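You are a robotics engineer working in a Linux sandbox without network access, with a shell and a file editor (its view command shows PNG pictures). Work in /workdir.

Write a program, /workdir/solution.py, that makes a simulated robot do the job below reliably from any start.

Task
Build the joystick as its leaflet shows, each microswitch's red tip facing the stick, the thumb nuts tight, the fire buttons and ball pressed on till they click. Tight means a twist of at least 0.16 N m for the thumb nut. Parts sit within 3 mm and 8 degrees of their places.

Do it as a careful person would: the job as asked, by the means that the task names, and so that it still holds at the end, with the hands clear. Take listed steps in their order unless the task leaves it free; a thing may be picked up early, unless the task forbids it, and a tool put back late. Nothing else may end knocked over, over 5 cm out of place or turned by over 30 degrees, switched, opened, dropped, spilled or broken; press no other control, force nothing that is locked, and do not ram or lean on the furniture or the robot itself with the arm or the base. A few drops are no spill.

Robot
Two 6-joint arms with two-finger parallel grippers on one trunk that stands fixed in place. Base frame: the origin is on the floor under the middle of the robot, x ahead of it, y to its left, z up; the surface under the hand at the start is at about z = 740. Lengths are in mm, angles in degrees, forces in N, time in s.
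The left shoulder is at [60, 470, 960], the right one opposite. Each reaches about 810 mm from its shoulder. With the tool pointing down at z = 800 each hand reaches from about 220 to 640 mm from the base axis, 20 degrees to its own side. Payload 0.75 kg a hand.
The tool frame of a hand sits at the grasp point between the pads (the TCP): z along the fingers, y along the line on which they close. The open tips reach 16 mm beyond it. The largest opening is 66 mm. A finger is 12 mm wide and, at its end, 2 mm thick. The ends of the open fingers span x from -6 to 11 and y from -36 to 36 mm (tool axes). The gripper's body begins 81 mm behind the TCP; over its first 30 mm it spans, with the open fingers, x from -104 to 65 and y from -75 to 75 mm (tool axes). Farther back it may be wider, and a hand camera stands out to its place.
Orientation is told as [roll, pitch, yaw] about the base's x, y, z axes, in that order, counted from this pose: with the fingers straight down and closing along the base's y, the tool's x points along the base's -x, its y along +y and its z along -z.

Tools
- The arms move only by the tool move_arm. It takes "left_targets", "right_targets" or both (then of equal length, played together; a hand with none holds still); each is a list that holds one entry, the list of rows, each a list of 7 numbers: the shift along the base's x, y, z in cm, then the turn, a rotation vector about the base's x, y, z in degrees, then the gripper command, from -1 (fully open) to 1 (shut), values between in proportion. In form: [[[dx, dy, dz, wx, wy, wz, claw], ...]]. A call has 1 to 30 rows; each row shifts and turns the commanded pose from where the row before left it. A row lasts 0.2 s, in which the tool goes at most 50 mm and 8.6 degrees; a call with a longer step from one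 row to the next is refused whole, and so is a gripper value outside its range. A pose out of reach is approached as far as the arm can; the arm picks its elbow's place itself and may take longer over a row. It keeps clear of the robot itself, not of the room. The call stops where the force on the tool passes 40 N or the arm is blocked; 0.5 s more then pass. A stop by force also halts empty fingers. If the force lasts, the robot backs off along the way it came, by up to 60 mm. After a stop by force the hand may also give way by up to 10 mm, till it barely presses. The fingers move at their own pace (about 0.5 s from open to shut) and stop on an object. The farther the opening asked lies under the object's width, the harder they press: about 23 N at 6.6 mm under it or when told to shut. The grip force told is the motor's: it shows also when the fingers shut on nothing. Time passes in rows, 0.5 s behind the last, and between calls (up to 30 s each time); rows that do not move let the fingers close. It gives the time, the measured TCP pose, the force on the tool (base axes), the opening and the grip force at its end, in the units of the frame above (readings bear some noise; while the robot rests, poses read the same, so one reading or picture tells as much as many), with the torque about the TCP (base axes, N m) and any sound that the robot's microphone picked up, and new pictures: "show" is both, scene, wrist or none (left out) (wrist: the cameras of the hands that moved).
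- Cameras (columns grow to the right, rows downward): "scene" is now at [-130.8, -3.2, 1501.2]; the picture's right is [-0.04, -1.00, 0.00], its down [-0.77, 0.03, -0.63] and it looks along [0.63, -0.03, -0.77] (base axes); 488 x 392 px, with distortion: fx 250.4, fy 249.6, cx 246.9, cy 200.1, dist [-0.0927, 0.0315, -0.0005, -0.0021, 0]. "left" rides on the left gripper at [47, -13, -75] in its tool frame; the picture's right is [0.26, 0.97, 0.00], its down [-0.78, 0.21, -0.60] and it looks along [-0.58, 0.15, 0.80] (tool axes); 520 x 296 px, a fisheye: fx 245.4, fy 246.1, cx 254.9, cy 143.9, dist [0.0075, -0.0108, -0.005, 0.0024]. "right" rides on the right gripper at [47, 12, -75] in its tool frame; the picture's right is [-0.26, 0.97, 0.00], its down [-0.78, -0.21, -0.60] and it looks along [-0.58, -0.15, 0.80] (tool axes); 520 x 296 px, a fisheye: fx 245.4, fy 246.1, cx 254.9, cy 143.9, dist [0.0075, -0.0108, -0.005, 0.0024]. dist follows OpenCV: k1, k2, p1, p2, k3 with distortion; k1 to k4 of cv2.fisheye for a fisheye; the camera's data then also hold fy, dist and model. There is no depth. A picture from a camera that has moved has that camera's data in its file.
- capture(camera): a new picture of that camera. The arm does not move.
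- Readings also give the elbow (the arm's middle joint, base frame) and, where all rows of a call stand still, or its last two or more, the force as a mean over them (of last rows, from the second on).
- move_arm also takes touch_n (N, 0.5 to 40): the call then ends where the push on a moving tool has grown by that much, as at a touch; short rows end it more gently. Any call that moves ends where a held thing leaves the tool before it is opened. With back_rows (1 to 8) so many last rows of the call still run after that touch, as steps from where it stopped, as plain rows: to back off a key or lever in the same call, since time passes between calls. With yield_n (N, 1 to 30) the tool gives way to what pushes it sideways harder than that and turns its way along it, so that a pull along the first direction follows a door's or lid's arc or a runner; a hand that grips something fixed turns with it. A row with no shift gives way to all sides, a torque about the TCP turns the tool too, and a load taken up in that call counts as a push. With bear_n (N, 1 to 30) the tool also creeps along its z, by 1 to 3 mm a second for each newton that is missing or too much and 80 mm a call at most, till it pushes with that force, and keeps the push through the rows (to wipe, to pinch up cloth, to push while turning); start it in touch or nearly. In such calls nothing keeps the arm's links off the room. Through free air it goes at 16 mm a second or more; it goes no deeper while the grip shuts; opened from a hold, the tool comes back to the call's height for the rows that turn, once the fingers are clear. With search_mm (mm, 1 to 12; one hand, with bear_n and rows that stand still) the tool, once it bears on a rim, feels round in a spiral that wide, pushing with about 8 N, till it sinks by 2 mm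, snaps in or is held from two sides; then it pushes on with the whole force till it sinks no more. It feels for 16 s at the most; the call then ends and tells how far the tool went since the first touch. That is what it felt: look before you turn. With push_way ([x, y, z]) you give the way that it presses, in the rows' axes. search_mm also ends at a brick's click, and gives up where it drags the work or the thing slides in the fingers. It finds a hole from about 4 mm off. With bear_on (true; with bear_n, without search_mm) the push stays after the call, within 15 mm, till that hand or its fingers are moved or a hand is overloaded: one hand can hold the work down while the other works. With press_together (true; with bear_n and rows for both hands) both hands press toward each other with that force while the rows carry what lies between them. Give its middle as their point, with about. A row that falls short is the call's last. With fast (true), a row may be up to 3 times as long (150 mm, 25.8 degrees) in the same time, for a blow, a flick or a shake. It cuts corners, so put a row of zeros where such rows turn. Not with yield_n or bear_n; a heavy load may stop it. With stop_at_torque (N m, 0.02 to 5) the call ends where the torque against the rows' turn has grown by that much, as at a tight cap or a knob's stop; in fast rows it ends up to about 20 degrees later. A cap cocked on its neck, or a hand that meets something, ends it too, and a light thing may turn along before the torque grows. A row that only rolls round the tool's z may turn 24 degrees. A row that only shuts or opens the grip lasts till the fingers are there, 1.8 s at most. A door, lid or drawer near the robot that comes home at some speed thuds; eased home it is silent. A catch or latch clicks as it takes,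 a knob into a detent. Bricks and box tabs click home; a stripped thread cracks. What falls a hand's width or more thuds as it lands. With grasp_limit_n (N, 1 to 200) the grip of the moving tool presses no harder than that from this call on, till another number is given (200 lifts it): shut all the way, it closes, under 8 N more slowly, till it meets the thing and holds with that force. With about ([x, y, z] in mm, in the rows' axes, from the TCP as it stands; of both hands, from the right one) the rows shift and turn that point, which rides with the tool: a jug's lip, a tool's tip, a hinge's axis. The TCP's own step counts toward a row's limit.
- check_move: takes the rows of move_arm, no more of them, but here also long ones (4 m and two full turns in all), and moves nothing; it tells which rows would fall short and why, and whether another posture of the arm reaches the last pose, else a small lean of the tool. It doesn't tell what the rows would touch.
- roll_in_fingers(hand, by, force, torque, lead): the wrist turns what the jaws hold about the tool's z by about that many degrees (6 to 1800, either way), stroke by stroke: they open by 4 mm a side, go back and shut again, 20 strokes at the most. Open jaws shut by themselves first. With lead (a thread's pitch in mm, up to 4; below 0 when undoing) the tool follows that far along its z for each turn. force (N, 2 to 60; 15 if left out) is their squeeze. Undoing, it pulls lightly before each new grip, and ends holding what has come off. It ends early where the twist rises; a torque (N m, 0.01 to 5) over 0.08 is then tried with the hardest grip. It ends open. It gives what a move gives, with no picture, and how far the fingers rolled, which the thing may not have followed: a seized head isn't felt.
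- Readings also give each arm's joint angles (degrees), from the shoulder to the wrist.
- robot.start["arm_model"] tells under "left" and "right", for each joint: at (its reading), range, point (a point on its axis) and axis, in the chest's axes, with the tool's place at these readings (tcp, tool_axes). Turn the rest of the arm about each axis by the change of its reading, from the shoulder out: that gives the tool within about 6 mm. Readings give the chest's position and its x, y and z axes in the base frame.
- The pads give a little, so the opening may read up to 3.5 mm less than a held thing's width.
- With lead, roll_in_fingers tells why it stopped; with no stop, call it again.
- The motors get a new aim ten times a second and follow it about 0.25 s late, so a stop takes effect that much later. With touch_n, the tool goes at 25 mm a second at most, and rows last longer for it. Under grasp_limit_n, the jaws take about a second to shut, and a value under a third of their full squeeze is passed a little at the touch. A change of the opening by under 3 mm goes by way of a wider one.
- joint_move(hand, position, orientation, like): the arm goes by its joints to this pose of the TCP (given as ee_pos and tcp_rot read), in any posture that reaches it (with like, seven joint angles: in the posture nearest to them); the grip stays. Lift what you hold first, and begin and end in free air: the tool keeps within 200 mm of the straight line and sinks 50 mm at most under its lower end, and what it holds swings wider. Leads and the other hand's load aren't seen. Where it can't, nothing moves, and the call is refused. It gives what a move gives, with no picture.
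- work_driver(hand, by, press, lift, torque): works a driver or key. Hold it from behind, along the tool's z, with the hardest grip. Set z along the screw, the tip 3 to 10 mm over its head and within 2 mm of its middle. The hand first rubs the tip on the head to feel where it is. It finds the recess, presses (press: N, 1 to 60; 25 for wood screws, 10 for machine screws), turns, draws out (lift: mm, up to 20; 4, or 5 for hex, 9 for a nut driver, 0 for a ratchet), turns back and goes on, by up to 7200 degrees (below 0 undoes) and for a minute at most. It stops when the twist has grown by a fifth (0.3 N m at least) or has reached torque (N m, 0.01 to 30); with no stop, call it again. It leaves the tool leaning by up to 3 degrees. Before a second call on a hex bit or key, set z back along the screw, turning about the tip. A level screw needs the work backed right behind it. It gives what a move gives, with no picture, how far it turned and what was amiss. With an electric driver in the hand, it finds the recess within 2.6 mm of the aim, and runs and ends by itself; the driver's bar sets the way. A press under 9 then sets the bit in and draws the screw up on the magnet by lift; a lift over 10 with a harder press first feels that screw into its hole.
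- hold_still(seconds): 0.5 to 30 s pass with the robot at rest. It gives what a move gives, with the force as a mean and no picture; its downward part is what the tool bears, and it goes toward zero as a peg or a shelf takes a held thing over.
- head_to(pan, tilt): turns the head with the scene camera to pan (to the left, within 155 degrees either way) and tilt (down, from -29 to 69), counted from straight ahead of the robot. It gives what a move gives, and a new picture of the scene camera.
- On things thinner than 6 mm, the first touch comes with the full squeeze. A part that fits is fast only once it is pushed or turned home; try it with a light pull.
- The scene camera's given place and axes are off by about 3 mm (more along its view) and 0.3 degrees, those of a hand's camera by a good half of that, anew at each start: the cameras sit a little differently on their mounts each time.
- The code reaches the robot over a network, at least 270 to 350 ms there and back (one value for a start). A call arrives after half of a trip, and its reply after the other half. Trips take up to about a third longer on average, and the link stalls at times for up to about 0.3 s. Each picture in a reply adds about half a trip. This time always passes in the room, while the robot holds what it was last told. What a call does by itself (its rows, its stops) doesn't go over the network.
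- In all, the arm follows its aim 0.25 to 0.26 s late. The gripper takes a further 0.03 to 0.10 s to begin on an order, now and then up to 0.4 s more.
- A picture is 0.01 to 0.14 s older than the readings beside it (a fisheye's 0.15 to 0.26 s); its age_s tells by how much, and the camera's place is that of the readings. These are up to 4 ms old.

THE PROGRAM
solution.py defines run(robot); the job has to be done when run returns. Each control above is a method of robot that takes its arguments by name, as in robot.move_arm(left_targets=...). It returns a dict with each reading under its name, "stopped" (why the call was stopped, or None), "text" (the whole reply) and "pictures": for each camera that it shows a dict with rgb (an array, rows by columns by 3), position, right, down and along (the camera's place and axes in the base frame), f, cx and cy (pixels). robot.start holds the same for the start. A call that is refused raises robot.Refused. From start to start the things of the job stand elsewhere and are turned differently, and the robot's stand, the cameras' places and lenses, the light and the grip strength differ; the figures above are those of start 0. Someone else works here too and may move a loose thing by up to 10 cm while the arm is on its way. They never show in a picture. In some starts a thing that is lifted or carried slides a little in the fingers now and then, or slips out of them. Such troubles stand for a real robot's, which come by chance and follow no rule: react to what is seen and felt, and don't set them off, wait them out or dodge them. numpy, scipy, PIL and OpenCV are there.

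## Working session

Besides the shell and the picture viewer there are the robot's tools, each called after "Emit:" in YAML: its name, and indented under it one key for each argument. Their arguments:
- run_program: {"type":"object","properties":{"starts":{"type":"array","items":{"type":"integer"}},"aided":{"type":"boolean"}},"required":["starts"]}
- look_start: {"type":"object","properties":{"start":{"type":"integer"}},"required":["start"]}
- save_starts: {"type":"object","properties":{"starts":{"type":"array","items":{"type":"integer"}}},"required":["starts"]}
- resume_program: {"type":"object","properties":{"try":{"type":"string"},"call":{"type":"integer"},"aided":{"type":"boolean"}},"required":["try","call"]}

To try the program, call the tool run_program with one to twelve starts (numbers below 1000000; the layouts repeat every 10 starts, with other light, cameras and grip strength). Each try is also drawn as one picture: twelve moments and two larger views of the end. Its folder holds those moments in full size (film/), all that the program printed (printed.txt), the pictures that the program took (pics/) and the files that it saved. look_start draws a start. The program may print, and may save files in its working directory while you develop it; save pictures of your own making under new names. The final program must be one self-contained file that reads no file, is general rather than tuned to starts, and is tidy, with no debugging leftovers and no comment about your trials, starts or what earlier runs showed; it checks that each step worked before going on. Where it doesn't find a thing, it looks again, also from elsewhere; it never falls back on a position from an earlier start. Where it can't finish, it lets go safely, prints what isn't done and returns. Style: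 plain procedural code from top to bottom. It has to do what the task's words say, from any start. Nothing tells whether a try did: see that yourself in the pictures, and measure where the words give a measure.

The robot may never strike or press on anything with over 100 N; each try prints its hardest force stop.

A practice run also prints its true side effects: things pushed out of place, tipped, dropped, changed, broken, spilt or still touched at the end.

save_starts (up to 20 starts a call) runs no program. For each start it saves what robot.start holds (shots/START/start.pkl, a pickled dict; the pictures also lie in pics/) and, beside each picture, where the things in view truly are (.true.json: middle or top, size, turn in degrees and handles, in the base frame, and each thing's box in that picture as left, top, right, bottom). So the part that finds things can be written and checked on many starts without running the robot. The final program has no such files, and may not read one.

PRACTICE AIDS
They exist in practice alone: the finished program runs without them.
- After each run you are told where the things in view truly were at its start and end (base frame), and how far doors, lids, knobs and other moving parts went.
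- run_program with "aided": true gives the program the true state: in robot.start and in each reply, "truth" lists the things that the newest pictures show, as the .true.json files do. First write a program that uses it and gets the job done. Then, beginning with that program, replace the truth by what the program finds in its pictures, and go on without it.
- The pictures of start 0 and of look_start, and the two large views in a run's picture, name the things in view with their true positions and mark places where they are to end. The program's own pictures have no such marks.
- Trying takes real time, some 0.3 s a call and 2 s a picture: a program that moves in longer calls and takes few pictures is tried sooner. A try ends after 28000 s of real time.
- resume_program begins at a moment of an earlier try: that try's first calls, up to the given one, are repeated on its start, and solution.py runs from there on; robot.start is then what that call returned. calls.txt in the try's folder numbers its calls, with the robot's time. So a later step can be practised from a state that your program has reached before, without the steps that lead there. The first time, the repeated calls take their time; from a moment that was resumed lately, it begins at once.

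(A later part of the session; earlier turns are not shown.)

```bash
cd /workdir; cat src/e_sight.py src/f_room.py
```

```text
# --------------------------------------------------------------------------------- finding things

# A finger's outline in the tool frame, y counted from its inner face: back edge, tip, far edge.
FINGER_EDGES = [((14.5, 15.5, -15.5), (8.6, 3.1, 13.9)), ((7.6, 0, 15.85), (0.8, -0.1, 15.65)), ((-2.2, 0.15, 13.4), (-19.3, 4.9, -34.4))]


def finger_points(width, side):
    """Points on the outside of a finger's blade, of its knuckle and of its root."""
    blade = [(x, y, 16 - d) for d in (0, 4, 9, 16, 25, 35, 45, 55, 68)
             for x, y in ((9.5 + 0.2 * d, 0), (8.1 + 0.2 * d, 2 + 0.43 * d), (-1.1 - 0.27 * d, 0), (-1.1 - 0.3 * d, 2 + 0.3 * d))]
    knuckle = [(x, y, z) for x, z in ((17, -36), (25, -41), (28.5, -50), (27, -60), (10, -60)) for y in (1, 14, 28)]
    root = [(x, y, z) for x, z in ((27, -56), (28, -75), (5, -75), (-20, -60)) for y in (0, 14, 33)]
    return [(np.array(piece, float) + (0, width / 2, 0)) * (1, side, 1) for piece in (blade, knuckle, root)]


def develop(camera):
    """The newest picture of a camera, with its true pose and a mask of what the fingers leave free."""
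    pic = dict(now["reply"]["pictures"][camera])
    u, _, v = np.linalg.svd(np.array([pic["right"], pic["down"], pic["along"]], float).T)
    pic["pose"] = frame(pic["position"])
    pic["pose"][:3, :3] = u @ v
    pic["smooth"] = cv2.GaussianBlur(pic["rgb"].astype(np.float32), (0, 0), 0.6)
    free = np.full(pic["rgb"].shape[:2], 255, np.uint8)
    if camera in HANDS:
        mount = arms[camera].setdefault("mount", inv(read_pose(camera)) @ pic["pose"])
        pic["pose"], pic["width"], pic["joints"] = tool(camera) @ mount, opening(camera), read_joints(camera)
        rows, columns = np.indices(free.shape)
        free[np.hypot(columns - pic["cx"], rows - pic["cy"]) > 250] = 0
        for piece in finger_points(pic["width"], -1) + finger_points(pic["width"], 1):
            cv2.fillConvexPoly(free, cv2.convexHull(project(pic, apply(tool(camera), piece)).round().astype(np.int32)), 0)
    pic["free"] = cv2.erode(free, np.ones((5, 5), np.uint8), borderValue=0)
    return pic


def snap(hand):
    """Let the hand come to rest and take a picture with its camera."""
    call("move_arm", **{hand + "_targets": [[[0, 0, 0, 0, 0, 0, arms[hand]["claw"]]]]}, show="wrist")
    return develop(hand)


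def fit_mount(hand, pics):
    """Correct the camera's place on the hand by where the fingers' edges show."""
    points, ways = (np.concatenate(column) for column in zip(*[segment(a, b, 2.0) for a, b in FINGER_EDGES]))
    shift = np.zeros(3)
    for reach in (14, 10, 6, 3, 2, 2):
        rows = []
        for pic in pics:
            T = pic["pose"] @ inv(arms[hand]["mount"])
            for side in (-1, 1):
                X = apply(T, (points + (0, pic["width"] / 2, 0)) * (1, side, 1) - shift)
                uv, across = project(pic, X), normals(pic, X, ways * (-side, -1, -side) @ T[:3, :3].T)
                off, strength = find_edges(pic, uv, across, np.full(X.shape, 0.577), np.zeros(len(X), bool), reach)
                J = np.array([((project(pic, X - 0.05 * axis) - uv) * across).sum(1) / 0.05 for axis in T[:3, :3].T]).T
                rows.append(np.c_[J, off][(strength > 25) & (uv[:, 1] < 290)])
        rows = np.vstack(rows)
        shift += least_squares(lambda x: np.r_[rows[:, :3] @ x - rows[:, 3], 0.3 * (shift + x)], np.zeros(3),
                               loss="cauchy", f_scale=max(0.5, reach / 5)).x
    arms[hand]["mount"] = frame(shift) @ arms[hand]["mount"]


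def top_view(pic, corner, size, cell):
    """A picture laid flat on the table, with masks of what differs from the bare table in brightness, redness or blueness."""
    X, Y = np.indices(np.round(np.array(size) / cell).astype(int)) * cell + np.reshape(corner, (2, 1, 1))
    uv = project(pic, np.stack([X, Y, np.full(X.shape, TABLE + 6)], -1))
    seen = sample(pic["free"], uv) == 255
    if seen.sum() < 100:
        raise Trouble("the place is out of sight")
    r, g, b = np.moveaxis(np.log(sample(pic["smooth"], uv) + 10), -1, 0)
    tone = np.stack([(r + g + b) / 3, r - g, b - g], -1)
    tone -= np.median(tone[seen & (b - r >= np.percentile((b - r)[seen], 60))], 0)
    box = (int(60 / cell) | 1,) * 2
    for limit in (0.3, 0.2):
        bare = (seen & (np.hypot(tone[..., 1], tone[..., 2]) < 0.045) & (np.abs(tone[..., 0]) < limit)).astype(np.float32)
        tone -= cv2.blur(cv2.blur(tone * bare[..., None], box), box) / (cv2.blur(cv2.blur(bare, box), box)[..., None] + 0.02)
    light, red, blue = np.moveaxis(cv2.GaussianBlur(tone, (0, 0), 1.2 / cell), -1, 0)
    masks = dict(any=np.hypot(np.hypot(red, blue) / 0.065, light / np.where(light > 0, 0.2, 0.5)) > 1,
                 dark=(light < -0.45) & (np.hypot(red, blue) < 0.25), vivid=np.hypot(red, blue) > 0.22, yellow=blue + red < -0.5)
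    return dict(corner=np.array(corner), cell=cell, seen=seen, tone=tone, masks={name: m & seen for name, m in masks.items()})


def blobs_in(view):
    """The patches of a top view, each with its place, direction and looks."""
    blobs = []
    for mask in view["masks"].values():
        contours, nesting = cv2.findContours(mask.astype(np.uint8), cv2.RETR_CCOMP, cv2.CHAIN_APPROX_NONE)
        for i, contour in enumerate(contours):
            if nesting[0, i, 3] >= 0 or not 100 < cv2.contourArea(contour) * view["cell"] ** 2 < 50000:
                continue
            tone = view["tone"][cv2.drawContours(np.zeros(mask.shape, np.uint8), [contour], 0, 1, -1) > 0]
            strength = np.linalg.norm(tone * (0.5, 1, 1), axis=1)
            at, sides, angle = cv2.minAreaRect((contour[:, 0, ::-1] * view["cell"] + view["corner"]).astype(np.float32))
            looks = np.r_[np.log(np.sort(sides)[::-1] + view["cell"]), np.median(tone[strength >= np.median(strength)], 0)]
            blobs.append(dict(at=np.array(at), yaw=angle + 90 * (sides[1] > sides[0]), looks=looks))
    return blobs


# Length, width, brightness, redness and blueness of each thing in a top view, and how much they vary.
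LOOKS = dict(
    case=((198, 124, -0.9, 0.08, -0.04), (0.07, 0.1, 0.25, 0.08, 0.08)),
    cover=((186, 112, -0.25, 0.09, -0.03), (0.07, 0.09, 0.2, 0.06, 0.06)),
    gate=((110, 34, -0.15, 0.28, -1.15), (0.12, 0.3, 0.4, 0.15, 0.25)),
    bush=((28, 24, -0.62, -0.24, 0.33), (0.25, 0.25, 0.3, 0.1, 0.11)),
    switch=((35, 22, -0.58, 0.08, -0.02), (0.15, 0.18, 0.18, 0.05, 0.05)),
    nut=((34, 29, -0.2, 0.16, -0.31), (0.2, 0.15, 0.3, 0.06, 0.09)),
    button=((52, 38, -0.35, 0.62, -0.5), (0.25, 0.2, 0.3, 0.13, 0.16)),
    washer=((39, 38, 0.13, 0.12, -0.11), (0.11, 0.11, 0.13, 0.05, 0.06)),
    ball=((50, 43, -0.62, 1.15, -0.07), (0.2, 0.15, 0.25, 0.25, 0.12)),
)


def unlikeness(kind, blob):
    usual, spread = LOOKS[kind]
    return float(np.square((blob["looks"] - np.r_[np.log(usual[:2]), usual[2:]]) / spread).sum())


def slide(pic, solids, guess, radius, others):
    """Shift a guess sideways to where its edges match the picture best. Gives the match and the pose."""
    size = max(np.max(s["half"]) for s in solids)
    edges = visible_edges(pic, solids, guess, others, max(1.5, size / 16))
    if edges is None:
        return -1.0, guess
    points, weight, across, change, shiny = edges
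    middle, eye = apply(guess, points.mean(0)), pic["pose"][:3, 3]
    reach = radius * pic["f"] / norm(middle - eye)
    shifts = np.mgrid[-reach:reach:1.5, -reach:reach:1.5].reshape(2, -1).T
    shifts = shifts[np.linalg.norm(shifts, axis=1) < reach]
    uv = project(pic, apply(guess, points))[:, None] + shifts
    soft = cv2.GaussianBlur(pic["smooth"], (0, 0), 0.8 if size < 30 else 1.4)
    slope = np.einsum("nsc,nc->ns", sample(soft, uv + across[:, None]) - sample(soft, uv - across[:, None]), change)
    votes = np.tanh(np.where(shiny[:, None], np.abs(slope) / 2, slope) / 25) * (sample(pic["free"], uv) == 255)
    match = weight @ votes / (weight.sum() + 10) - 0.08 * (np.linalg.norm(shifts, axis=1) / reach) ** 2
    way = rays(pic, project(pic, middle) + shifts[match.argmax()])[0]
    return match.max(), frame(eye + way * (middle[2] - eye[2]) / way[2] - middle) @ guess


def locate(pic, kind, guesses, radius, doubt, others=()):
    """Like fit, for a thing that lies within a radius of one of several guesses."""
    ranked = sorted((slide(pic, SOLIDS[kind], T, radius, others) for T in guesses), key=lambda found: -found[0])
    return max((fit(pic, SOLIDS[kind], T, doubt, (7, 5, 3, 2, 2), others) for _, T in ranked[:3]), key=lambda found: found[1])


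# ------------------------------------------------------------------------- the table and moving over it

AREA = ((215.0, -620.0), (520.0, 1240.0))   # corner and size of the part of the table that is searched
KEEP_OUT = [block(40, 0, 145, 700, TABLE, 828, DARK), block(840, 0, 100, 900, TABLE, 1100, DARK)]   # the robot's stand, the leaflets
LOW_THINGS, TALL_THINGS = 34.0, 90.0
known = {}       # poses of the case and of the parts rest
built = []       # kinds and seats of the parts that are in the case
sightings = []   # views of the large things, for calibrating the joints


def is_built(kind):
    return any(kind == other for other, _ in built)


def bodies(without=None):
    """Solids and poses of everything whose place is known."""
    things = []
    if "case" in known and without != "case":
        things += [("case", known["case"])] + [(kind, known["case"] @ seat) for kind, seat in built]
    if "rest" in known:
        on_rest = [("gate", known["rest"]), ("shaft", known["rest"] @ SHAFT_ON_REST)]
        things += [("rest", known["rest"])] + [(kind, T) for kind, T in on_rest if kind != without and not now[kind + " taken"]]
    return [(SOLIDS[kind], T) for kind, T in things]


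def silhouette(pic, view, points):
    """The cells of a top view that a thing with these outer points covers."""
    eye = pic["pose"][:3, 3]
    shadow = eye[:2] + (points[:, :2] - eye[:2]) * (TABLE + 6 - eye[2]) / (points[:, 2:] - eye[2])
    outline = cv2.convexHull(((shadow - view["corner"]) / view["cell"])[:, ::-1].round().astype(np.int32))
    return cv2.fillConvexPoly(np.zeros(view["seen"].shape, np.uint8), outline, 1)


def map_room():
    now["room"] = np.minimum(cv2.distanceTransform((~now["clutter"]).astype(np.uint8), cv2.DIST_L2, 5), 500) * now["view"]["cell"]


def explain(points, margin=10):
    """Take a thing off the map of the clutter."""
    size = 2 * int(margin / now["view"]["cell"]) + 1
    now["clutter"] &= cv2.dilate(silhouette(now["scene"], now["view"], points), np.ones((size, size), np.uint8)) == 0
    map_room()


def room_at(points, without=None):
    """How far points are from everything but the table top."""
    view = now["view"]
    cells = np.clip(((points[..., :2] - view["corner"]) / view["cell"]).round().astype(int), 0, np.array(view["seen"].shape) - 1)
    top = TABLE + (LOW_THINGS if len(known) == 2 else TALL_THINGS)
    room = np.minimum(np.maximum(now["room"][cells[..., 0], cells[..., 1]], points[..., 2] - top), distance(KEEP_OUT, points))
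    for solids, T in bodies(without):
        near = (np.abs(points - T[:3, 3]) < 150).all(-1)
        room[near] = np.minimum(room[near], distance(solids, apply(inv(T), points[near])))
    return room


def hand_points(width):
    """Points all over a hand whose fingers are that far apart: first those of the blades, then those of the bulky rest."""
    blade = [(x, y, 16 - d) for d in (0, 2, 4, 7, 10, 14, 19, 25, 32, 39, 46)
             for x in np.linspace(-1.1 - 0.3 * d, 9 + 0.2 * d, 5 if d < 20 else 4) for y in (0, 2 + 0.43 * d)]
    blades = np.vstack([(np.array(blade) + (0, width / 2, 0)) * (1, side, 1) for side in (-1, 1)])
    rail = [(x, y, z) for x, z in ((-36, -81), (0, -78), (34, -81), (34, -115), (-36, -115)) for y in np.linspace(-77, 77, 9)]
    cameras = [(x, y, z) for x, z in ((40, -62), (66, -70), (66, -100), (-60, -98), (-82, -98), (-108, -98), (-118, -140))
               for y in (-30, -10, 10, 30)]
    return blades, np.vstack([*finger_points(width, -1)[1:], *finger_points(width, 1)[1:], rail, cameras])


def spread(poses, points):
    return np.einsum("...ij,nj->...ni", poses[..., :3, :3], points) + poses[..., None, :3, 3]


def posture_cost(hand, q):
    """What speaks against a posture: a stretched elbow, a straight wrist, a joint near its limit."""
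    cost = (np.maximum(45 - q[..., 2], 0) / 12) ** 2 + (np.maximum(30 - q[..., 4], 0) / 9) ** 2
    cost += np.maximum(np.abs(q[..., 3]) - 60, 0) / 40 + np.maximum(np.abs(q[..., 5]) - 150, 0) / 15
    return np.where(slack(hand, q) > 4, cost, np.inf)


def pose_costs(hand, poses, width, wanted, least, without=None, extra=0.0):
    """The cost of each tool pose, by posture and by the room that the fingers have; the bulky parts need more."""
    cost = posture_cost(hand, solve(hand, poses)) + extra
    cost[cost > np.sort(cost, axis=None)[:700][-1]] = np.inf
    usable = np.isfinite(cost)
    blades, bulk = (spread(poses[usable], points) for points in hand_points(width))
    room = room_at(blades, without).min(-1, initial=np.inf)
    bulk_room = np.minimum(room_at(bulk, without), bulk[..., 2] - TABLE).min(-1, initial=np.inf)
    cost[usable] += np.where((room < least) | (bulk_room < 3), np.inf,
                             3 * np.maximum((wanted - room) / (wanted - least), 0) ** 2 + (np.maximum(14 - bulk_room, 0) / 6) ** 2)
    return cost


def lifted(hand, q, height):
    """Joint angles for the same pose higher up, and nearer to the shoulder if need be."""
    T = raised(forward(hand, q), height)
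    for _ in range(40):
        if solve(hand, T)[2] > min(q[2], 20) - 4:
            break
        T[:2, 3] += 3 * unit(arms[hand]["shoulder"] - T[:3, 3])[:2]
    return solve(hand, T)


def travel(hand, goal, margin=18.0):
    """Go to true joint angles, rising over what is in the way."""
    start, held = joints(hand), arms[hand]["held"]
    points = np.vstack([*hand_points(opening(hand)), *([apply(held["pose"], HULL[held["kind"]])] if held else [])])
    lowest = [spread(forward(hand, q), points)[:, 2].min() for q in (start, goal)]
    for level in np.arange(TABLE + 45, TABLE + 260, 15):
        ups = [[lifted(hand, q, h) for h in np.linspace(0, max(level - low, 0), 2 + int(max(level - low, 0) / 30))]
               for q, low in zip((start, goal), lowest)]
        X = spread(forward(hand, np.linspace(ups[0][-1], ups[1][-1], 30)), points)
        if np.minimum(room_at(X, held and held["kind"]), X[..., 2] - TABLE - 15).min() > margin:
            break
    path = ups[0][1:] + ups[1][::-1]
    if not step_to(hand, path, pace=0.6 if held else 1.0):
        raise Trouble(f"the {hand} arm was stopped on its way")


def parking(hand):
    return solve(hand, flat(270, 490 * arms[hand]["side"], 930) @ FINGERS_DOWN)


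def park(hand):
    if np.abs(joints(hand) - parking(hand)).max() > 9:
        travel(hand, parking(hand))


def read_table():
    """Map the table by the newest picture of the head camera."""
    now["scene"] = develop("scene")
    now["view"] = view = top_view(now["scene"], *AREA, 2.0)
    now["blobs"], now["clutter"] = blobs_in(view), view["masks"]["any"].copy()
    map_room()
    for kind, T in list(known.items()):
        if view["masks"]["any"][silhouette(now["scene"], view, apply(T, HULL[kind])) > 0].mean() < 0.65:
            del known[kind]
    for solids, T in bodies() + [(KEEP_OUT[:1], np.eye(4))]:
        explain(apply(T, hull_points(solids)))


def survey():
    """Take both hands out of the view and map the table."""
    for hand in HANDS:
        park(hand)
    call("capture", camera="scene")
    read_table()


def look_at(hand, point, far=1.0, heading=None):
    """Put the hand's camera where it sees a point steeply from above, between the fingers, and take a picture."""
    out = unit((np.array(point) - arms[hand]["shoulder"]) * (1, 1, 0))
    poses = np.array([frame(point, lean * np.cross(out, UP)) @ flat(0, 0, 0, yaw) @ FINGERS_DOWN @ frame(-far * np.array(spot))
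                      for lean in (0, 12, 24, 36) for yaw in range(0, 360, 15) for spot in ((-35, 0, 95), (-85, 0, 100))])
    sight = unit(point - (poses @ arms[hand]["mount"])[:, :3, 3])
    cost = pose_costs(hand, poses, 66, 45, 20) + (np.degrees(np.arccos(-sight[:, 2])) / 25) ** 2
    cost += np.abs(solve(hand, poses) - joints(hand)).max(1) / 120
    if heading is not None:
        cost += np.abs(wrap(np.degrees(np.arctan2(-poses[:, 1, 0], -poses[:, 0, 0])) - heading)) / 10
    if not np.isfinite(cost.min()):
        raise Trouble("a place cannot be looked at")
    arms[hand]["claw"] = arms[hand]["claw"] if arms[hand]["held"] else -1.0
    travel(hand, solve(hand, poses[cost.argmin()]))
    return snap(hand)


def calibrate():
    """Find the joints' offsets that make all sightings of a thing agree, with the thing level at its height."""
    marks = list(dict.fromkeys(s["mark"] for s in sightings))

    def seen_at(s, offsets):
        return forward(s["hand"], s["joints"] + offsets[HANDS.index(s["hand"])]) @ arms[s["hand"]]["mount"] @ s["seen"]

    def misfit(x):
        offsets, places = x[:12].reshape(2, 6), x[12:].reshape(-1, 3)
        rows = [x[:12] / np.tile([1.5, 2, 2, 2, 2, 4], 2)]
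        for s in sightings:
            px, py, yaw = places[marks.index(s["mark"])]
            rows.append(s["weights"] @ six(inv(seen_at(s, offsets)) @ flat(px, py, s["height"], yaw)))
        return np.concatenate(rows)

    offsets = [arms[hand]["offset"] for hand in HANDS]
    first = [seen_at(next(s for s in sightings if s["mark"] == mark), offsets) for mark in marks]
    x = least_squares(misfit, np.concatenate(offsets + [(*T[:2, 3], yaw_of(T)) for T in first]), loss="soft_l1", f_scale=2, max_nfev=30).x
    for hand, offset in zip(HANDS, x[:12].reshape(2, 6)):
        arms[hand]["offset"] = offset
    return seen_at(sightings[-1], x[:12].reshape(2, 6))


def add_sighting(hand, pic, T, information, mark, height=TABLE):
    """Calibrate with one more view of a thing, and give its pose as it then appears."""
    scatter = np.linalg.inv(information / 9 + 1e-3 * np.eye(6)) + np.diag(np.square([0.7, 0.7, 0.7, 0.15, 0.15, 0.15]))
    sightings.append(dict(hand=hand, joints=pic["joints"], seen=inv(pic["pose"]) @ T, mark=mark, height=height,
                          weights=np.linalg.cholesky(np.linalg.inv(scatter)).T))
    return calibrate()
```

```bash
cd /workdir; cat src/g_plan.py src/h_take.py src/i_setup.py src/j_fit.py
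```

```text
# --------------------------------------------------------------------------------- choosing a grip

def hold(width, low, bite, lean, yaws=(0,), places=((0, 0),), rolls=(0,), play=6.0):
    """A way to hold a thing: its width there, the height of the fingertips, how far behind them the grip's middle lies,
    how far the hand may lean while it fits the part (below 0: for carrying only), and the room beside each open finger."""
    return dict(width=width, low=low, bite=bite, lean=lean, yaws=yaws, places=places, rolls=rolls, opening=width + 2 * play)


HOLDS = dict(
    case=[hold(3, 14, 12, -1, (0, 180), ((0, 53.5), (0, -53.5)), (0, -9, 9, -18, 18), play=7)],
    bush=[hold(20, 7, 2.5, 0), hold(20, 3, 4, -1)],
    switch=[hold(16, 2.5, 3.5, 0, (90, 270), ((0, 3),)),
            hold(16, 2, 4, -1, (90, 270, 70, 110, 250, 290), ((0, 1),), (0, -8, 8), play=10),
            hold(35, 2, 4, -1, (0, 180), ((0, 3.5),))],
    shaft=[hold(8.3, 50, 9, 40)],
    gate=[hold(30, -0.5, 3, 32, rolls=(0, -9, 9, -18, 18))],
    cover=[hold(43, 5.5, 4, 40, range(0, 360, 15), ((STICK, 0),))],
    nut=[hold(24, 5.5, 4.5, 0)],
    button=[hold(21.2, 23.5, 3, 24), hold(29, 13, 7, -1)],
    washer=[hold(17.2, 4, 3.5, 24)],
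    ball=[hold(35, 6.5, 8, 16)],
)
TURNS = {kind: np.array([flat(0, 0, 0, yaw) for yaw in range(0, 360, 15 if kind in ROUND else 180 if kind == "gate" else 360)])
         for kind in HOLDS}


def pick_options(hand, kind, T, way):
    """The grips of a way to hold a thing: each as a tool pose in the thing's frame, with the turned pose of the thing
    at which it is taken best, the cost of that, and the hand's lean."""
    grips, extra, leans = [], [], []
    for place, yaw, lean, roll in itertools.product(way["places"], way["yaws"], range(-40, 57, 8), way["rolls"]):
        G = flat(0, 0, 0, yaw) @ frame(turn=(0, -lean, 0)) @ frame(turn=(roll, 0, 0)) @ FINGERS_DOWN
        G[:3, 3] = np.r_[place, 0] - apply(G, np.array(TIP) - (0, 0, way["bite"]))
        tips = apply(G, [(x, y * (way["opening"] / 2 + 2), 16) for x in (-1.1, 9.5) for y in (0, -1, 1)])[:, 2]
        G[2, 3] += max(way["low"] - tips[[0, 3]].min(), TABLE + 1 - T[2, 3] - tips.min())
        grips.append(G)
        leans.append(abs(lean))
        extra.append((lean / 22) ** 2 + (roll / 9) ** 2 + 0.7 * HOLDS[kind].index(way) +
                     (abs(np.cos(np.radians(yaw))) if kind == "cover" else 1.5 * (yaw % 90 > 0)))
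    turned = T @ TURNS[kind]
    costs = pose_costs(hand, turned[:, None] @ grips, way["opening"], 7, 1, kind, np.array(extra))
    return np.array(grips), turned[costs.argmin(0)], costs.min(0), np.array(leans)


def seat_costs(hand, kind, seats, grips, extra=0.0):
    """The costs of fitting a part, by seat, turn and grip."""
    poses = known["case"] @ flat(0, 0, STEPS[kind]["release"]) @ np.array(seats)[:, None, None] @ TURNS[kind][:, None] @ grips
    return pose_costs(hand, poses, HOLDS[kind][0]["width"] + 3, 2.5, -1, kind, extra)


def plan_direct(kind, T, seats):
    """The cheapest way to take a part so that it can go straight to one of the seats."""
    plans, way = [], HOLDS[kind][0]
    for hand in HANDS:
        grips, turned, costs, leans = pick_options(hand, kind, T, way)
        total = seat_costs(hand, kind, seats, grips, np.where(leans <= way["lean"], costs, np.inf)).min((0, 1))
        best = total.argmin()
        plans.append(dict(cost=total[best], hand=hand, kind=kind, way=way, at=turned[best], grip=grips[best]))
    return min(plans, key=lambda plan: plan["cost"])


def upright_cost(hand, places):
    """The cost of the posture with the fingers straight down at places."""
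    poses = np.tile(FINGERS_DOWN, (len(places), 1, 1))
    poses[:, :3, 3] = places
    return posture_cost(hand, solve(hand, poses) * [1, 1, 1, 1, 1, 0])


def free_places(kind, seats=(), reserved=None):
    """Poses at which a thing can be laid down, and how ill they suit a new, upright grip on it for one of the seats."""
    grid = np.mgrid[260:600:15, -300:301:15, TABLE + 4:TABLE + 5].reshape(3, -1).T
    cost = np.min([upright_cost(hand, grid) + (upright_cost(hand, (known["case"] @ seats)[:, :3, 3]).min() if len(seats) else 0)
                   for hand in HANDS], 0)
    room = room_at(grid, kind)
    if reserved is not None:
        room = np.minimum(room, distance(FOOTPRINT, apply(inv(reserved), grid)) - 25)
    size = np.abs(HULL[kind][:, :2]).max(0).min()
    cost = np.where(room > size + 20, np.minimum(cost, 30) + (np.maximum(size + 45 - room, 0) / 12) ** 2, np.inf)
    best = [i for i in np.argsort(cost)[:300] if np.isfinite(cost[i])]
    poses = np.array([flat(*grid[i, :2], TABLE, yaw) for i in best for yaw in range(0, 360, 20)]).reshape(-1, 4, 4)
    outline = HULL[kind][cv2.convexHull(HULL[kind][:, :2].astype(np.float32), returnPoints=False)[:, 0]]
    outline = np.vstack([segment(a, b, 12)[0] for a, b in zip(outline, np.roll(outline, 1, 0))]) * (1, 1, 0) + (0, 0, 4)
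    return poses, np.repeat(cost[best], 18) + np.where(room_at(spread(poses, outline), kind).min(-1, initial=99) > 15, 0, np.inf)


def plan_move(kind, T, places, place_costs):
    """The cheapest way to take a thing and lay it at one of several poses."""
    plans = [dict(cost=np.inf)]
    for hand, way in itertools.product(HANDS, HOLDS[kind] if len(places) else ()):
        grips, turned, costs, _ = pick_options(hand, kind, T, way)
        best = np.argsort(costs)[:16]
        extra = costs[best] + (place_costs + np.linalg.norm(places[:, :2, 3] - T[:2, 3], axis=1) / 300)[:, None]
        total = pose_costs(hand, places[:, None] @ grips[best], way["opening"], 10, 3, kind, extra)
        place, i = np.unravel_index(total.argmin(), total.shape)
        plans.append(dict(cost=total.min(), hand=hand, kind=kind, way=way, at=turned[best[i]], grip=grips[best[i]], to=places[place]))
    return min(plans, key=lambda plan: plan["cost"])


# Places for the case where both hands reach it from straight above, and how much each is disliked.
STATIONS = [(flat(280 + dx, -15 + dy, TABLE, yaw + turn) @ flat(-STICK, 0), (dx / 15) ** 2 + (dy / 15) ** 2 + (turn / 15) ** 2 + 3 * (yaw > 0))
            for dx in (0, -8) for dy in (0, -12, 15) for yaw in (-90, 90) for turn in (0, -12, 12)]
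FOOTPRINT = [block(0, 0, 92, 55, 0, 37, BLACK)]


# ------------------------------------------------------------------------ finding, taking, laying down

LARGE = ("case", "cover", "gate")
GOOD_FIT = dict(case=0.62, cover=0.4, gate=0.5, shaft=0.4, nut=0.45, button=0.5, washer=0.55, bush=0.6, switch=0.62, ball=0.6)


def lying_height(kind):
    return TABLE + GATE_HEIGHT * (kind == "gate" and not now["gate taken"])


def candidates(kind, near=(300, 0)):
    """Guesses at a thing's pose from the head camera's map: the likely ones first, among those the nearest to a place."""
    eye, guesses = now["scene"]["pose"][:3, 3], []
    middle = lying_height(kind) + HULL[kind][:, 2].max() / 2
    for blob in sorted(now["blobs"], key=lambda b: max(unlikeness(kind, b), 5) + norm(b["at"] - near) / 100):
        at = blob["at"] - (blob["at"] - eye[:2]) * (middle - TABLE - 6) / (eye[2] - TABLE)
        taken = [distance(FOOTPRINT, apply(inv(known["case"]), (*at, TABLE + 5))) < 8] if "case" in known and kind != "case" else []
        if unlikeness(kind, blob) < 30 and not any(taken + [norm(at - T[:2, 3]) < 15 for T in guesses]):
            guesses.append(flat(*at, lying_height(kind), blob["yaw"]))
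    return guesses[:6]


def nearest_hand(T):
    return min(HANDS, key=lambda hand: norm(T[:2, 3] - arms[hand]["shoulder"][:2]))


def examine(hand, kind, guess, heading=None, sure=False):
    """Look at a place from close by. Gives the thing's pose if it lies there. Views of the case also calibrate the arm."""
    pic = look_at(hand, guess[:3, 3] + 10 * UP, 1.45 if kind in LARGE else 1.1, heading)
    if kind in LARGE:
        yaws = [turn + flip for turn in ((-4, 0, 4) if sure else range(-10, 11, 4)) for flip in ((0,) if sure or kind == "gate" else (0, 180))]
    else:
        yaws = [0] if kind in ROUND else range(0, 360, 12)
    doubt = (10, 10, 10, 3, 3, 8) if kind == "case" else (8, 8, 0.5, 0.3, 0.3, 8)
    T, quality, information = locate(pic, kind, [guess @ flat(0, 0, 0, yaw) for yaw in yaws], 38, doubt)
    if quality < GOOD_FIT[kind]:
        return None
    if kind == "case":
        T = add_sighting(hand, pic, T, information, now["case moves"])
    if kind == "gate" and not now["gate taken"]:
        stand = SOLIDS["rest"] + moved(SOLIDS["shaft"], SHAFT_ON_REST) * (not now["shaft taken"])
        T = max(T @ TURNS["gate"], key=lambda M: fit(pic, stand, M, (1, 1, 1, 0.5, 0.5, 1), (3, 2), [(SOLIDS["gate"], T)])[1])
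        known["rest"] = T
    return flat(*T[:2, 3], guess[2, 3], yaw_of(T))


def find(kind, near=(300, 0)):
    """The pose of a thing: the patches that look like it are examined in turn."""
    for guess in candidates(kind, near):
        T = examine(nearest_hand(guess), kind, guess)
        if T is not None:
            return T
        park(nearest_hand(guess))
    raise Trouble(f"no {kind} is to be seen")


def study_case(hand, turns):
    """Calibrate an arm by views of the case from several sides."""
    out = known["case"][:2, 3] - arms[hand]["shoulder"][:2]
    seen = 0
    for turn in turns:
        T = examine(hand, "case", known["case"], np.degrees(np.arctan2(out[1], out[0])) + turn, sure=True)
        if T is not None:
            known["case"], seen = T, seen + 1
    park(hand)
    if seen < 2:
        raise Trouble("the case is not where it was")


def check_grip(hand):
    held = arms[hand]["held"]
    if not held["way"]["width"] - (9 if held["way"]["width"] == 35 and held["kind"] == "switch" else 4.5) < opening(hand) < held["way"]["opening"] - 3 or opening(hand) < 0.3:
        raise Trouble(f"the {held['kind']} is not in the fingers")


def take(plan):
    """Check a thing's place from just above it, grip it and lift it."""
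    hand, kind, way, T = plan["hand"], plan["kind"], plan["way"], plan["at"]
    for other in HANDS:
        if other != hand:
            park(other)
    arms[hand]["claw"] = claw_for(way["opening"] + 14)
    travel(hand, solve(hand, raised(T @ plan["grip"], 38 if kind in ("case", "ball") else 28)))
    seen, quality, _ = locate(snap(hand), kind, [T], 12, (4, 4, 0.4, 0.3, 0.3, 4), bodies(kind))
    if quality < 0.7 * GOOD_FIT[kind]:
        raise Trouble(f"the {kind} is not where it was")
    T = flat(*seen[:3, 3], yaw_of(T if kind in ROUND else seen))
    goal = T @ plan["grip"]
    arms[hand]["claw"] = claw_for(way["opening"])
    glide(hand, raised(goal, 26 if kind in ("case", "ball") else 16))
    settle(hand, raised(goal, 26 if kind in ("case", "ball") else 16), 1.5, tries=2)
    glide(hand, raised(goal, 0.5), pace=0.2)
    settle(hand, goal, 1.0, tries=2)
    missed = apply(inv(tool(hand)), apply(goal, TIP)) - TIP
    set_fingers(hand, 0)
    arms[hand]["held"] = dict(kind=kind, way=way, pose=frame(missed * (1, 0, 1)) @ inv(plan["grip"]))
    check_grip(hand)
    now[kind + " taken"] = True
    if not glide(hand, raised(tool(hand), 22), pace=0.15):
        raise Trouble(f"the {kind} did not come up")
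    check_grip(hand)


def see_held(hand, pic, radius=0):
    """Correct the pose of the thing in the fingers by a picture."""
    held = arms[hand]["held"]
    kind, guess = held["kind"], tool(hand) @ held["pose"]
    others, pivot = bodies(kind), apply(inv(held["pose"]), TIP)
    T, quality, _ = fit(pic, SOLIDS[kind], guess, (1.5, 1.5, 0.3, 1, 1, 2), (6, 4, 3, 2, 2), others, pivot)
    if quality < 0.8 * GOOD_FIT[kind]:
        raise Trouble(f"the {kind} has slid in the fingers")
    held["pose"] = inv(tool(hand)) @ T


def let_go(hand, width, rise=30):
    set_fingers(hand, width)
    arms[hand]["held"] = None
    glide(hand, raised(tool(hand), rise), pace=0.3)


def lay_down(hand, place):
    """Lay the held thing on the table."""
    held = arms[hand]["held"]
    travel(hand, solve(hand, raised(place, 15) @ inv(held["pose"])))
    check_grip(hand)
    goal = place @ inv(held["pose"])
    goal = raised(goal, max(0, TABLE + 1 - apply(goal, hand_points(held["way"]["opening"])[0])[:, 2].min()))
    glide(hand, raised(goal, -1), pace=0.1, free=False)
    let_go(hand, held["way"]["opening"])


# ------------------------------------------------------------------------------------- getting ready

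def wake_up(robot):
    """Learn the arms, and where the cameras truly sit on the hands."""
    now.update({"robot": robot, "reply": robot.start, "case moves": 0, "gate taken": False, "shaft taken": False})
    for hand in HANDS:
        set_up_arm(hand)
        develop(hand)
    read_table()
    for hand in HANDS:
        travel(hand, solve(hand, flat(340, 230 * arms[hand]["side"], 890) @ FINGERS_DOWN))
        wide = snap(hand)
        set_fingers(hand, 26)
        fit_mount(hand, [wide, snap(hand)])
        park(hand)
    call("head_to", pan=0, tilt=52)


def get_bearings():
    """Map the table, and find the case and the parts rest anew if they are not where they were."""
    survey()
    if "case" not in known:
        now["case moves"] += 1
        known["case"] = find("case")
        for hand in sorted(HANDS, key=lambda hand: hand != nearest_hand(known["case"])):
            study_case(hand, (70, -70, 0) if hand != nearest_hand(known["case"]) else (60, -60))
    if "rest" not in known and not now["gate taken"]:
        find("gate")
    for solids, T in bodies():
        explain(apply(T, hull_points(solids)))


def shift(kind, T, places, place_costs):
    """Carry a thing to the best of several places."""
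    plan = plan_move(kind, T, places, place_costs)
    if not np.isfinite(plan["cost"]):
        raise Trouble(f"there is no way to move the {kind}")
    take(plan)
    lay_down(plan["hand"], plan["to"])
    return plan


def bring_case():
    """One move toward having the case where both hands reach it: clear that place, or carry the case. Tells whether it is there."""
    get_bearings()
    stations, costs = (np.array(column) for column in zip(*STATIONS))
    if any(norm(T[:2, 3] - known["case"][:2, 3]) < 10 and abs(wrap(yaw_of(T) - yaw_of(known["case"]))) < 8 for T in stations):
        return True
    cells = np.c_[np.argwhere(now["clutter"]) * now["view"]["cell"] + now["view"]["corner"], np.full(now["clutter"].sum(), TABLE + 5)]
    gaps = np.array([distance(FOOTPRINT, apply(inv(T), cells)) for T in stations])
    blocked = (gaps < 22).sum(1) > 25
    best = (costs + 6 * blocked).argmin()
    if blocked[best]:
        spot = cells[gaps[best] < 22][:, :2]
        blob, kind = min(itertools.product(now["blobs"], ("bush", "switch", "nut", "button", "washer", "ball")),
                         key=lambda pair: unlikeness(pair[1], pair[0]) + np.linalg.norm(spot - pair[0]["at"], axis=1).min())
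        T = find(kind, blob["at"])
        explain(apply(T, HULL[kind]))
        shift(kind, T, *free_places(kind, reserved=stations[best]))
        return False
    plan = shift("case", known["case"], stations[~blocked], costs[~blocked])
    now["case moves"] += 1
    known["case"] = plan["to"]
    for hand in sorted(HANDS, key=lambda hand: hand != plan["hand"]):
        study_case(hand, (-90, 0, 90, 160))
    return False


# ------------------------------------------------------------------------------------- fitting a part

def assembly():
    """The solids of the case and of what is built into it, as far as they can show."""
    solids = SOLIDS["case"] + [s for kind, seat in built for s in moved(SOLIDS[kind], seat)]
    return [s for s in solids if s["z"][1] > 36 or not is_built("cover")]


def see_case(hand, pic, seat):
    """Correct the case's pose, most of all about a seat, by a picture."""
    held = arms[hand]["held"]
    others = [(SOLIDS[held["kind"]], tool(hand) @ held["pose"])] if held else []
    guess = flat(*known["case"][:2, 3], TABLE, yaw_of(known["case"]))
    T, quality, _ = fit(pic, assembly(), guess, (3, 3, 1.5, 0.4, 0.4, 2), (8, 5, 3, 2, 2), others, seat[:3, 3])
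    if quality < 0.45:
        raise Trouble("the case is not where it was")
    known["case"] = T


def over(hand, seat, height):
    """The tool pose that has the held part at a height above its seat."""
    return known["case"] @ flat(0, 0, height) @ seat @ inv(arms[hand]["held"]["pose"])


def part_error(hand, seat):
    """Where the held part is from its seat, in the case's axes."""
    return (inv(known["case"]) @ tool(hand) @ arms[hand]["held"]["pose"])[:3, 3] - seat[:3, 3]


def aim(hand, seat, height):
    """Hover over a seat till a picture shows the held part in line with it."""
    for _ in range(3):
        check_grip(hand)
        pic = snap(hand)
        see_held(hand, pic)
        see_case(hand, pic, seat)
        if norm(part_error(hand, seat) - height * UP) < 3:
            return
        glide(hand, over(hand, seat, height))
```

```bash
cd /workdir; cat dev/dbg.py dev/r3.py dev/mv.py dev/lg.sh dev/show.py dev/lib.py dev/fake.py
```

```text
# ---- development wrapper
import pickle, time, os, traceback
np.set_printoptions(suppress=True, linewidth=200, precision=1)
D = dict(n=0, pics=0, f=open('log.txt', 'w') if os.path.basename(os.getcwd())[:1].isdigit() or True else None)
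def log(*a):
    print('[%d %.0f]' % (D['n'], now.get('reply', {}).get('time_s', 0)), *[('%.2f' % x if isinstance(x, (float, np.floating)) else x) for x in a], file=D['f'], flush=True)
def pose6(T): return np.r_[T[:3, 3], tilt_of(T), yaw_of(T)]
_call = call
def call(name, **a):
    r = _call(name, **a); D['n'] += 1
    if r.get('stopped') or name not in ('move_arm', 'capture') or 'out of reach' in r['text'] or 'sound' in r['text'] or 'click' in r['text'] or len(a) > 2:
        log('  CALL', name, {k: v for k, v in a.items() if 'targets' not in k}, 'stopped:', r.get('stopped'), '|',
            ' ; '.join(l for l in r['text'].split('\n') if not any(l.startswith(p) for p in ('time_s', 'left_', 'right_', 'chest', 'head pan', 'left joints', 'right joints')))[:400])
    return r
_develop = develop
def develop(camera):
    p = _develop(camera); D['pics'] += 1; p['id'] = D['pics']; os.makedirs('dbg', exist_ok=True)
    pickle.dump(dict({k: v for k, v in p.items() if k not in ('smooth',)}, camera=camera, truth=now['reply'].get('truth'), n=D['n'], bodies=bodies(),
                     mount=arms[camera]['mount'] if camera in HANDS else None, held=arms[camera]['held'] if camera in HANDS else None), open('dbg/p%03d.pkl' % p['id'], 'wb'))
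    return p
_fit = fit
def fit(pic, solids, guess, doubt, *a, **k):
    t = time.process_time(); out = _fit(pic, solids, guess, doubt, *a, **k); kind = next((n for n, s in SOLIDS.items() if s is solids), 'several')
    log('  fit p%d' % pic['id'], kind, 'q', out[1], pose6(out[0]), 'moved', six(inv(guess) @ out[0]))
    pickle.dump(dict(id=pic['id'], kind=kind, solids=solids, guess=guess, T=out[0], q=out[1], doubt=doubt, a=a, k=k), open('dbg/fits.pkl', 'ab'))
    return out
def checkpoint(name):
    pickle.dump(dict(arms=arms, now={k: v for k, v in now.items() if k != 'robot'}, known=known, built=built, sightings=sightings, n=D['n']), open('cp_%s.pkl' % name, 'wb'))
    log('CHECKPOINT', name)
def restore(robot, path):
    s = pickle.load(open(path, 'rb')); arms.update(s['arms']); now.update(s['now'], robot=robot, reply=robot.start); known.update(s['known']); built[:] = s['built']; sightings[:] = s['sightings']; D['n'] = s['n']
    now['scene']['id'] = 0
def true_of(name, near=None):
    ts = [t for t in now['reply'].get('truth') or [] if name in t['name']]
    if near is not None: ts = sorted(ts, key=lambda t: norm(np.array(t['centre'][:2]) - near[:2]))[:1]
    return [(t['centre'], t['yaw'], t['tilt']) for t in ts]
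def _wrap(name, before=None, after=None):
    f = globals()[name]
    def g(*a, **k):
        if before: before(*a, **k)
        r = f(*a, **k)
        if after: after(r, *a, **k)
        return r
    globals()[name] = g
def _plan(p): return 'none' if 'hand' not in p else '%s %s cost %.1f tilt %.0f at %s q %s' % (p['hand'], p['kind'], p['cost'], 180-tilt_of(p['grip']), pose6(p['at']), solve(p['hand'], p['at'] @ p['grip']).round()) + (' to %s' % pose6(p['to']) if 'to' in p else '')
_wrap('take', lambda p: log('TAKE', _plan(p)), lambda r, p: log(' taken, width', opening(p['hand']), 'force', now['reply'][p['hand']+'_contact_force']))
_wrap('add_sighting', None, lambda r, h, *a, **k: log(' offset', h, arms[h]['offset'], pose6(r)))
_wrap('lay_down', lambda h, p: log('LAY', pose6(p)))
_wrap('settle', lambda h, g, *a, **k: D.update(e0=apply(tool(h), TIP)-apply(g, TIP), n0=D['n']), lambda r, h, g, *a, **k: log('  settle', D['e0'], '->', apply(tool(h), TIP)-apply(g, TIP), D['n']-D['n0']))
_wrap('survey', lambda: log('SURVEY'))
_drive = drive
def drive(hand, commands, *a, **k):
    c0, q0, t0 = arms[hand]['command'].copy(), read_joints(hand), now['reply']['time_s']; ok = _drive(hand, commands, *a, **k)
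    pickle.dump(dict(h=hand, c0=c0, q0=q0, cs=np.array(commands), c1=arms[hand]['command'].copy(), q=read_joints(hand), ok=ok, n=D['n'], t0=t0, t=now['reply']['time_s'], k=k,
                     f=now['reply'][hand+'_contact_force'], held=(arms[hand]['held'] or {}).get('kind')), open('moves.pkl', 'ab'))
    return ok
def force(h): return np.array(now['reply'][h+'_contact_force'])
def fetch(kind, seats):
    near = (300, 0)
    for _ in range(4):
        get_bearings()
        T = find(kind, near); explain(apply(T, HULL[kind]))
        plan = plan_direct(kind, T, seats)
        if plan['cost'] < 7: take(plan); return plan['hand']
        near = shift(kind, T, *free_places(kind, seats))['to'][:2, 3]
    raise Trouble('no plan')
def try_insert(kind, seats):
    hand = fetch(kind, seats); step = STEPS[kind]; held = arms[hand]['held']
    costs = seat_costs(hand, kind, seats, inv(held['pose'])[None]); i, j, _ = np.unravel_index(costs.argmin(), costs.shape)
    seat = seats[i] @ TURNS[kind][j]; log('SEAT', i, j, costs.min())
    travel(hand, solve(hand, over(hand, seat, step['hovers'][0])))
    for h in step['hovers']:
        if h != step['hovers'][0]: glide(hand, over(hand, seat, h), pace=.2)
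        aim(hand, seat, h); log('aimed', part_error(hand, seat), six(inv(held['pose'])))
    checkpoint('hover_%s%d' % (kind, len(seats)))
    point = held['pose'][:3, 3]
    glide(hand, over(hand, seat, step['entry']+2), pace=.1); log('near', part_error(hand, seat), force(hand))
    settle(hand, over(hand, seat, step['entry']+1.5), .5, point); log('settled', part_error(hand, seat), force(hand))
    glide(hand, over(hand, seat, step['release']-1), pace=.03, free=False); log('down', part_error(hand, seat), force(hand))
    pic = snap(hand)
    if part_error(hand, seat)[2] > step['entry']-2:
        call('move_arm', **{hand+'_targets': [[[0, 0, 0, 0, 0, 0, 1]]*3]}, bear_n=8, search_mm=3); log('searched', part_error(hand, seat), force(hand))
        arms[hand]['command'] = read_joints(hand); snap(hand)
    let_go(hand, held['way']['width']+4, 35); set_fingers(hand, 60)
    pic = snap(hand); see_case(hand, pic, seat)
    T, q, _ = fit(pic, SOLIDS[kind], known['case'] @ seat, (2, 2, 3, 5, 5, 5), (6, 4, 3, 2, 2), bodies()); log('RESULT', kind, q, six(inv(known['case'] @ seat) @ T))
    built.append((kind, seats.pop(i)))
def run(robot):
    wake_up(robot)
    try:
        for i in range(5):
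            if bring_case(): break
        log('case', pose6(known['case']), true_of('case')); checkpoint('ready')
        for kind in ('bush', 'switch'):
            seats = list(STEPS[kind]['seats'])
            while seats: try_insert(kind, seats); checkpoint('%s%d' % (kind, len(seats)))
    except Exception as e: log(traceback.format_exc())
from show import *
def moves(d):
    f=open(d+'/moves.pkl','rb'); out=[]
    while True:
        try: out.append(pickle.load(f))
        except EOFError: return out
if __name__=='__main__':
    np.set_printoptions(precision=2,formatter={'float':lambda x:'%5.2f'%x})
    a,b=int(sys.argv[2]),int(sys.argv[3])
    for m in moves(rundir(sys.argv[1])):
        if a<=m['n']<=b:
            cs=np.vstack([m['c0'],m['cs']]); 
            print(m['n'],m['h'][0],'%4.1fs'%(m['t']-m['t0']),'dq',np.clip(m['q']-m['q0'],-9.9,9.9),'dc',np.clip(cs[-1]-cs[0],-9.9,9.9)[1:3],'lag',cs[-1]-m['q'],'q',m['q'][1:3].round().astype(int),np.round(m['f']).astype(int))
#!/bin/bash
# lg.sh RUNPREFIX [from-call] [to-call]: log with only the best fit of each picture and kind
python3 - "$@" <<'P'
import sys,glob,re
d=sorted(glob.glob('/workdir/runs/'+sys.argv[1]+'*'))[0]; a=int(sys.argv[2]) if len(sys.argv)>2 else 0; b=int(sys.argv[3]) if len(sys.argv)>3 else 1e9
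out=[]; n=0
for l in open(d+'/log.txt'):
    m=re.match(r'\[(\d+) ',l)
    if m: n=int(m.group(1))
    if not a<=n<=b: continue
    l=re.sub(r' +',' ',l.rstrip()).replace('[ ','[').replace(' ]',']').replace('-0. ','0 ').replace('. ',' ').replace('.]',']'); f=re.search(r'fit (p\d+ \w+) q ([\d.]+)',l)
    if f and out and f.group(1)+' ' in out[-1]:
        if float(f.group(2))>float(re.search(r' q ([\d.]+)',out[-1]).group(1)): out[-1]=l
    else: out.append(l)
print('\n'.join(x[:230] for x in out))
P
"""show.py RUN ids... : pictures with the last fit of each kind overlaid"""
from lib import *
import argparse,os
def load_pic(d,i):
    p=pickle.load(open(f'{d}/dbg/p{i:03d}.pkl','rb')); p['smooth']=cv2.GaussianBlur(p['rgb'].astype(np.float32),(0,0),.6); return p
def load_fits(d):
    out=[]
    if not os.path.exists(f'{d}/dbg/fits.pkl'): return out
    f=open(f'{d}/dbg/fits.pkl','rb')
    while True:
        try: out.append(pickle.load(f))
        except EOFError: return out
def rundir(a): return sorted(glob.glob(f'/workdir/runs/{a}*'))[0]
if __name__=='__main__':
    a=argparse.ArgumentParser(); a.add_argument('d'); a.add_argument('n',nargs='+',type=int); a.add_argument('-s',type=float,default=1.3); a.add_argument('-c',type=int,default=3); a.add_argument('-r',default=None); a.add_argument('-raw',action='store_true'); a.add_argument('-both',action='store_true')
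    a=a.parse_args(); d=rundir(a.d); F=load_fits(d); ims=[]
    for i in a.n:
        p=load_pic(d,i); best={}
        for f in F:
            if f['id']==i and (f['kind'] not in best or f['q']>best[f['kind']]['q']): best[f['kind']]=f
        for raw in ([True,False] if a.both else [a.raw]):
            im=overlay(p,[] if raw else [(f['solids'],f['T']) for f in best.values()],a.s,mask=False)
            if a.r: x0,y0,x1,y1=[int(int(v)*a.s) for v in a.r.split(',')]; im=im[y0:y1,x0:x1]
            if p['camera']!='scene': im=im[::-1,::-1].copy()
            cv2.putText(im,f"p{i} "+' '.join('%s %.2f'%(k,f['q']) for k,f in best.items()),(3,14),0,.5,(0,255,255),1); ims.append(im)
    sheet(ims,min(a.c,len(ims)))
import glob,pickle,json,sys
for f in sorted(glob.glob('/workdir/src/[a-z]_*.py')): exec(compile(open(f).read(),f,'exec'))
np.set_printoptions(suppress=True,linewidth=220,precision=2)
class Fake: pass
def load_start(s):
    Fake.start=pickle.load(open(f'/workdir/shots/{s}/start.pkl','rb')); now.update(robot=Fake,reply=Fake.start)
    for h in HANDS: set_up_arm(h)
def truth(s): return json.load(open(f'/workdir/shots/{s}/pics/000_scene.true.json'))['things']
def overlay(p,items,s=2,g=.7,mask=True):
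    im=(255*(p['rgb'][:,:,::-1]/255.)**g).astype(np.uint8); im=cv2.resize(im,None,fx=s,fy=s,interpolation=cv2.INTER_CUBIC)
    if mask: cv2.drawContours(im,cv2.findContours(cv2.resize(p['free'],None,fx=s,fy=s,interpolation=cv2.INTER_NEAREST),cv2.RETR_LIST,cv2.CHAIN_APPROX_NONE)[0],-1,(255,0,0),1)
    for k,(solids,T) in enumerate(items):
        e=visible_edges(p,solids,T,[it for j,it in enumerate(items) if j!=k],1.5)
        if e is None: continue
        for u in project(p,apply(T,e[0])): cv2.circle(im,tuple((((u+.5)*s-.5)*16).round().astype(int)),14,[(0,255,0),(255,0,255),(0,255,255),(255,255,0)][k%4],-1,cv2.LINE_AA,4)
    return im
def sheet(ims,c,path='/workdir/tmp/a.png'):
    h=max(i.shape[0] for i in ims); w=max(i.shape[1] for i in ims); ims=[cv2.copyMakeBorder(i,0,h-i.shape[0],0,w-i.shape[1],0) for i in ims]
    while len(ims)%c: ims.append(ims[0]*0)
    cv2.imwrite(path,np.vstack([np.hstack(ims[i:i+c]) for i in range(0,len(ims),c)]))
"""dry run with an ideal arm and no pictures"""
from lib import *
load_start(0)
for h in HANDS: develop(h)
import time; t=time.time(); read_table(); print(time.time()-t)
def call(name,**a):
    for h in HANDS:
        T=forward(h,arms[h]['command']); r=dict(now['reply'],stopped=None,text=''); r[h+'_ee_pos']=T[:3,3]; r[h+'_tcp_rot']=Rotation.from_matrix((T@FINGERS_DOWN)[:3,:3]).as_euler('xyz',degrees=True); now['reply']=r
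    for k,v in a.items():
        if 'targets' in k: print(' rows',len(v[0]))
    return r
import lib; lib.call=call
if __name__=='__main__':
    h='left'; travel(h, solve(h, flat(340, 230, 890) @ FINGERS_DOWN)); park(h); print(time.time()-t,joints(h))
    for p in ((365,152,755),(675,188,750),(633,53,750),(400,400,750)):
        look_at(h,np.array(p),1.15); print(time.time()-t,joints(h),tool(h)[:3,3])
```

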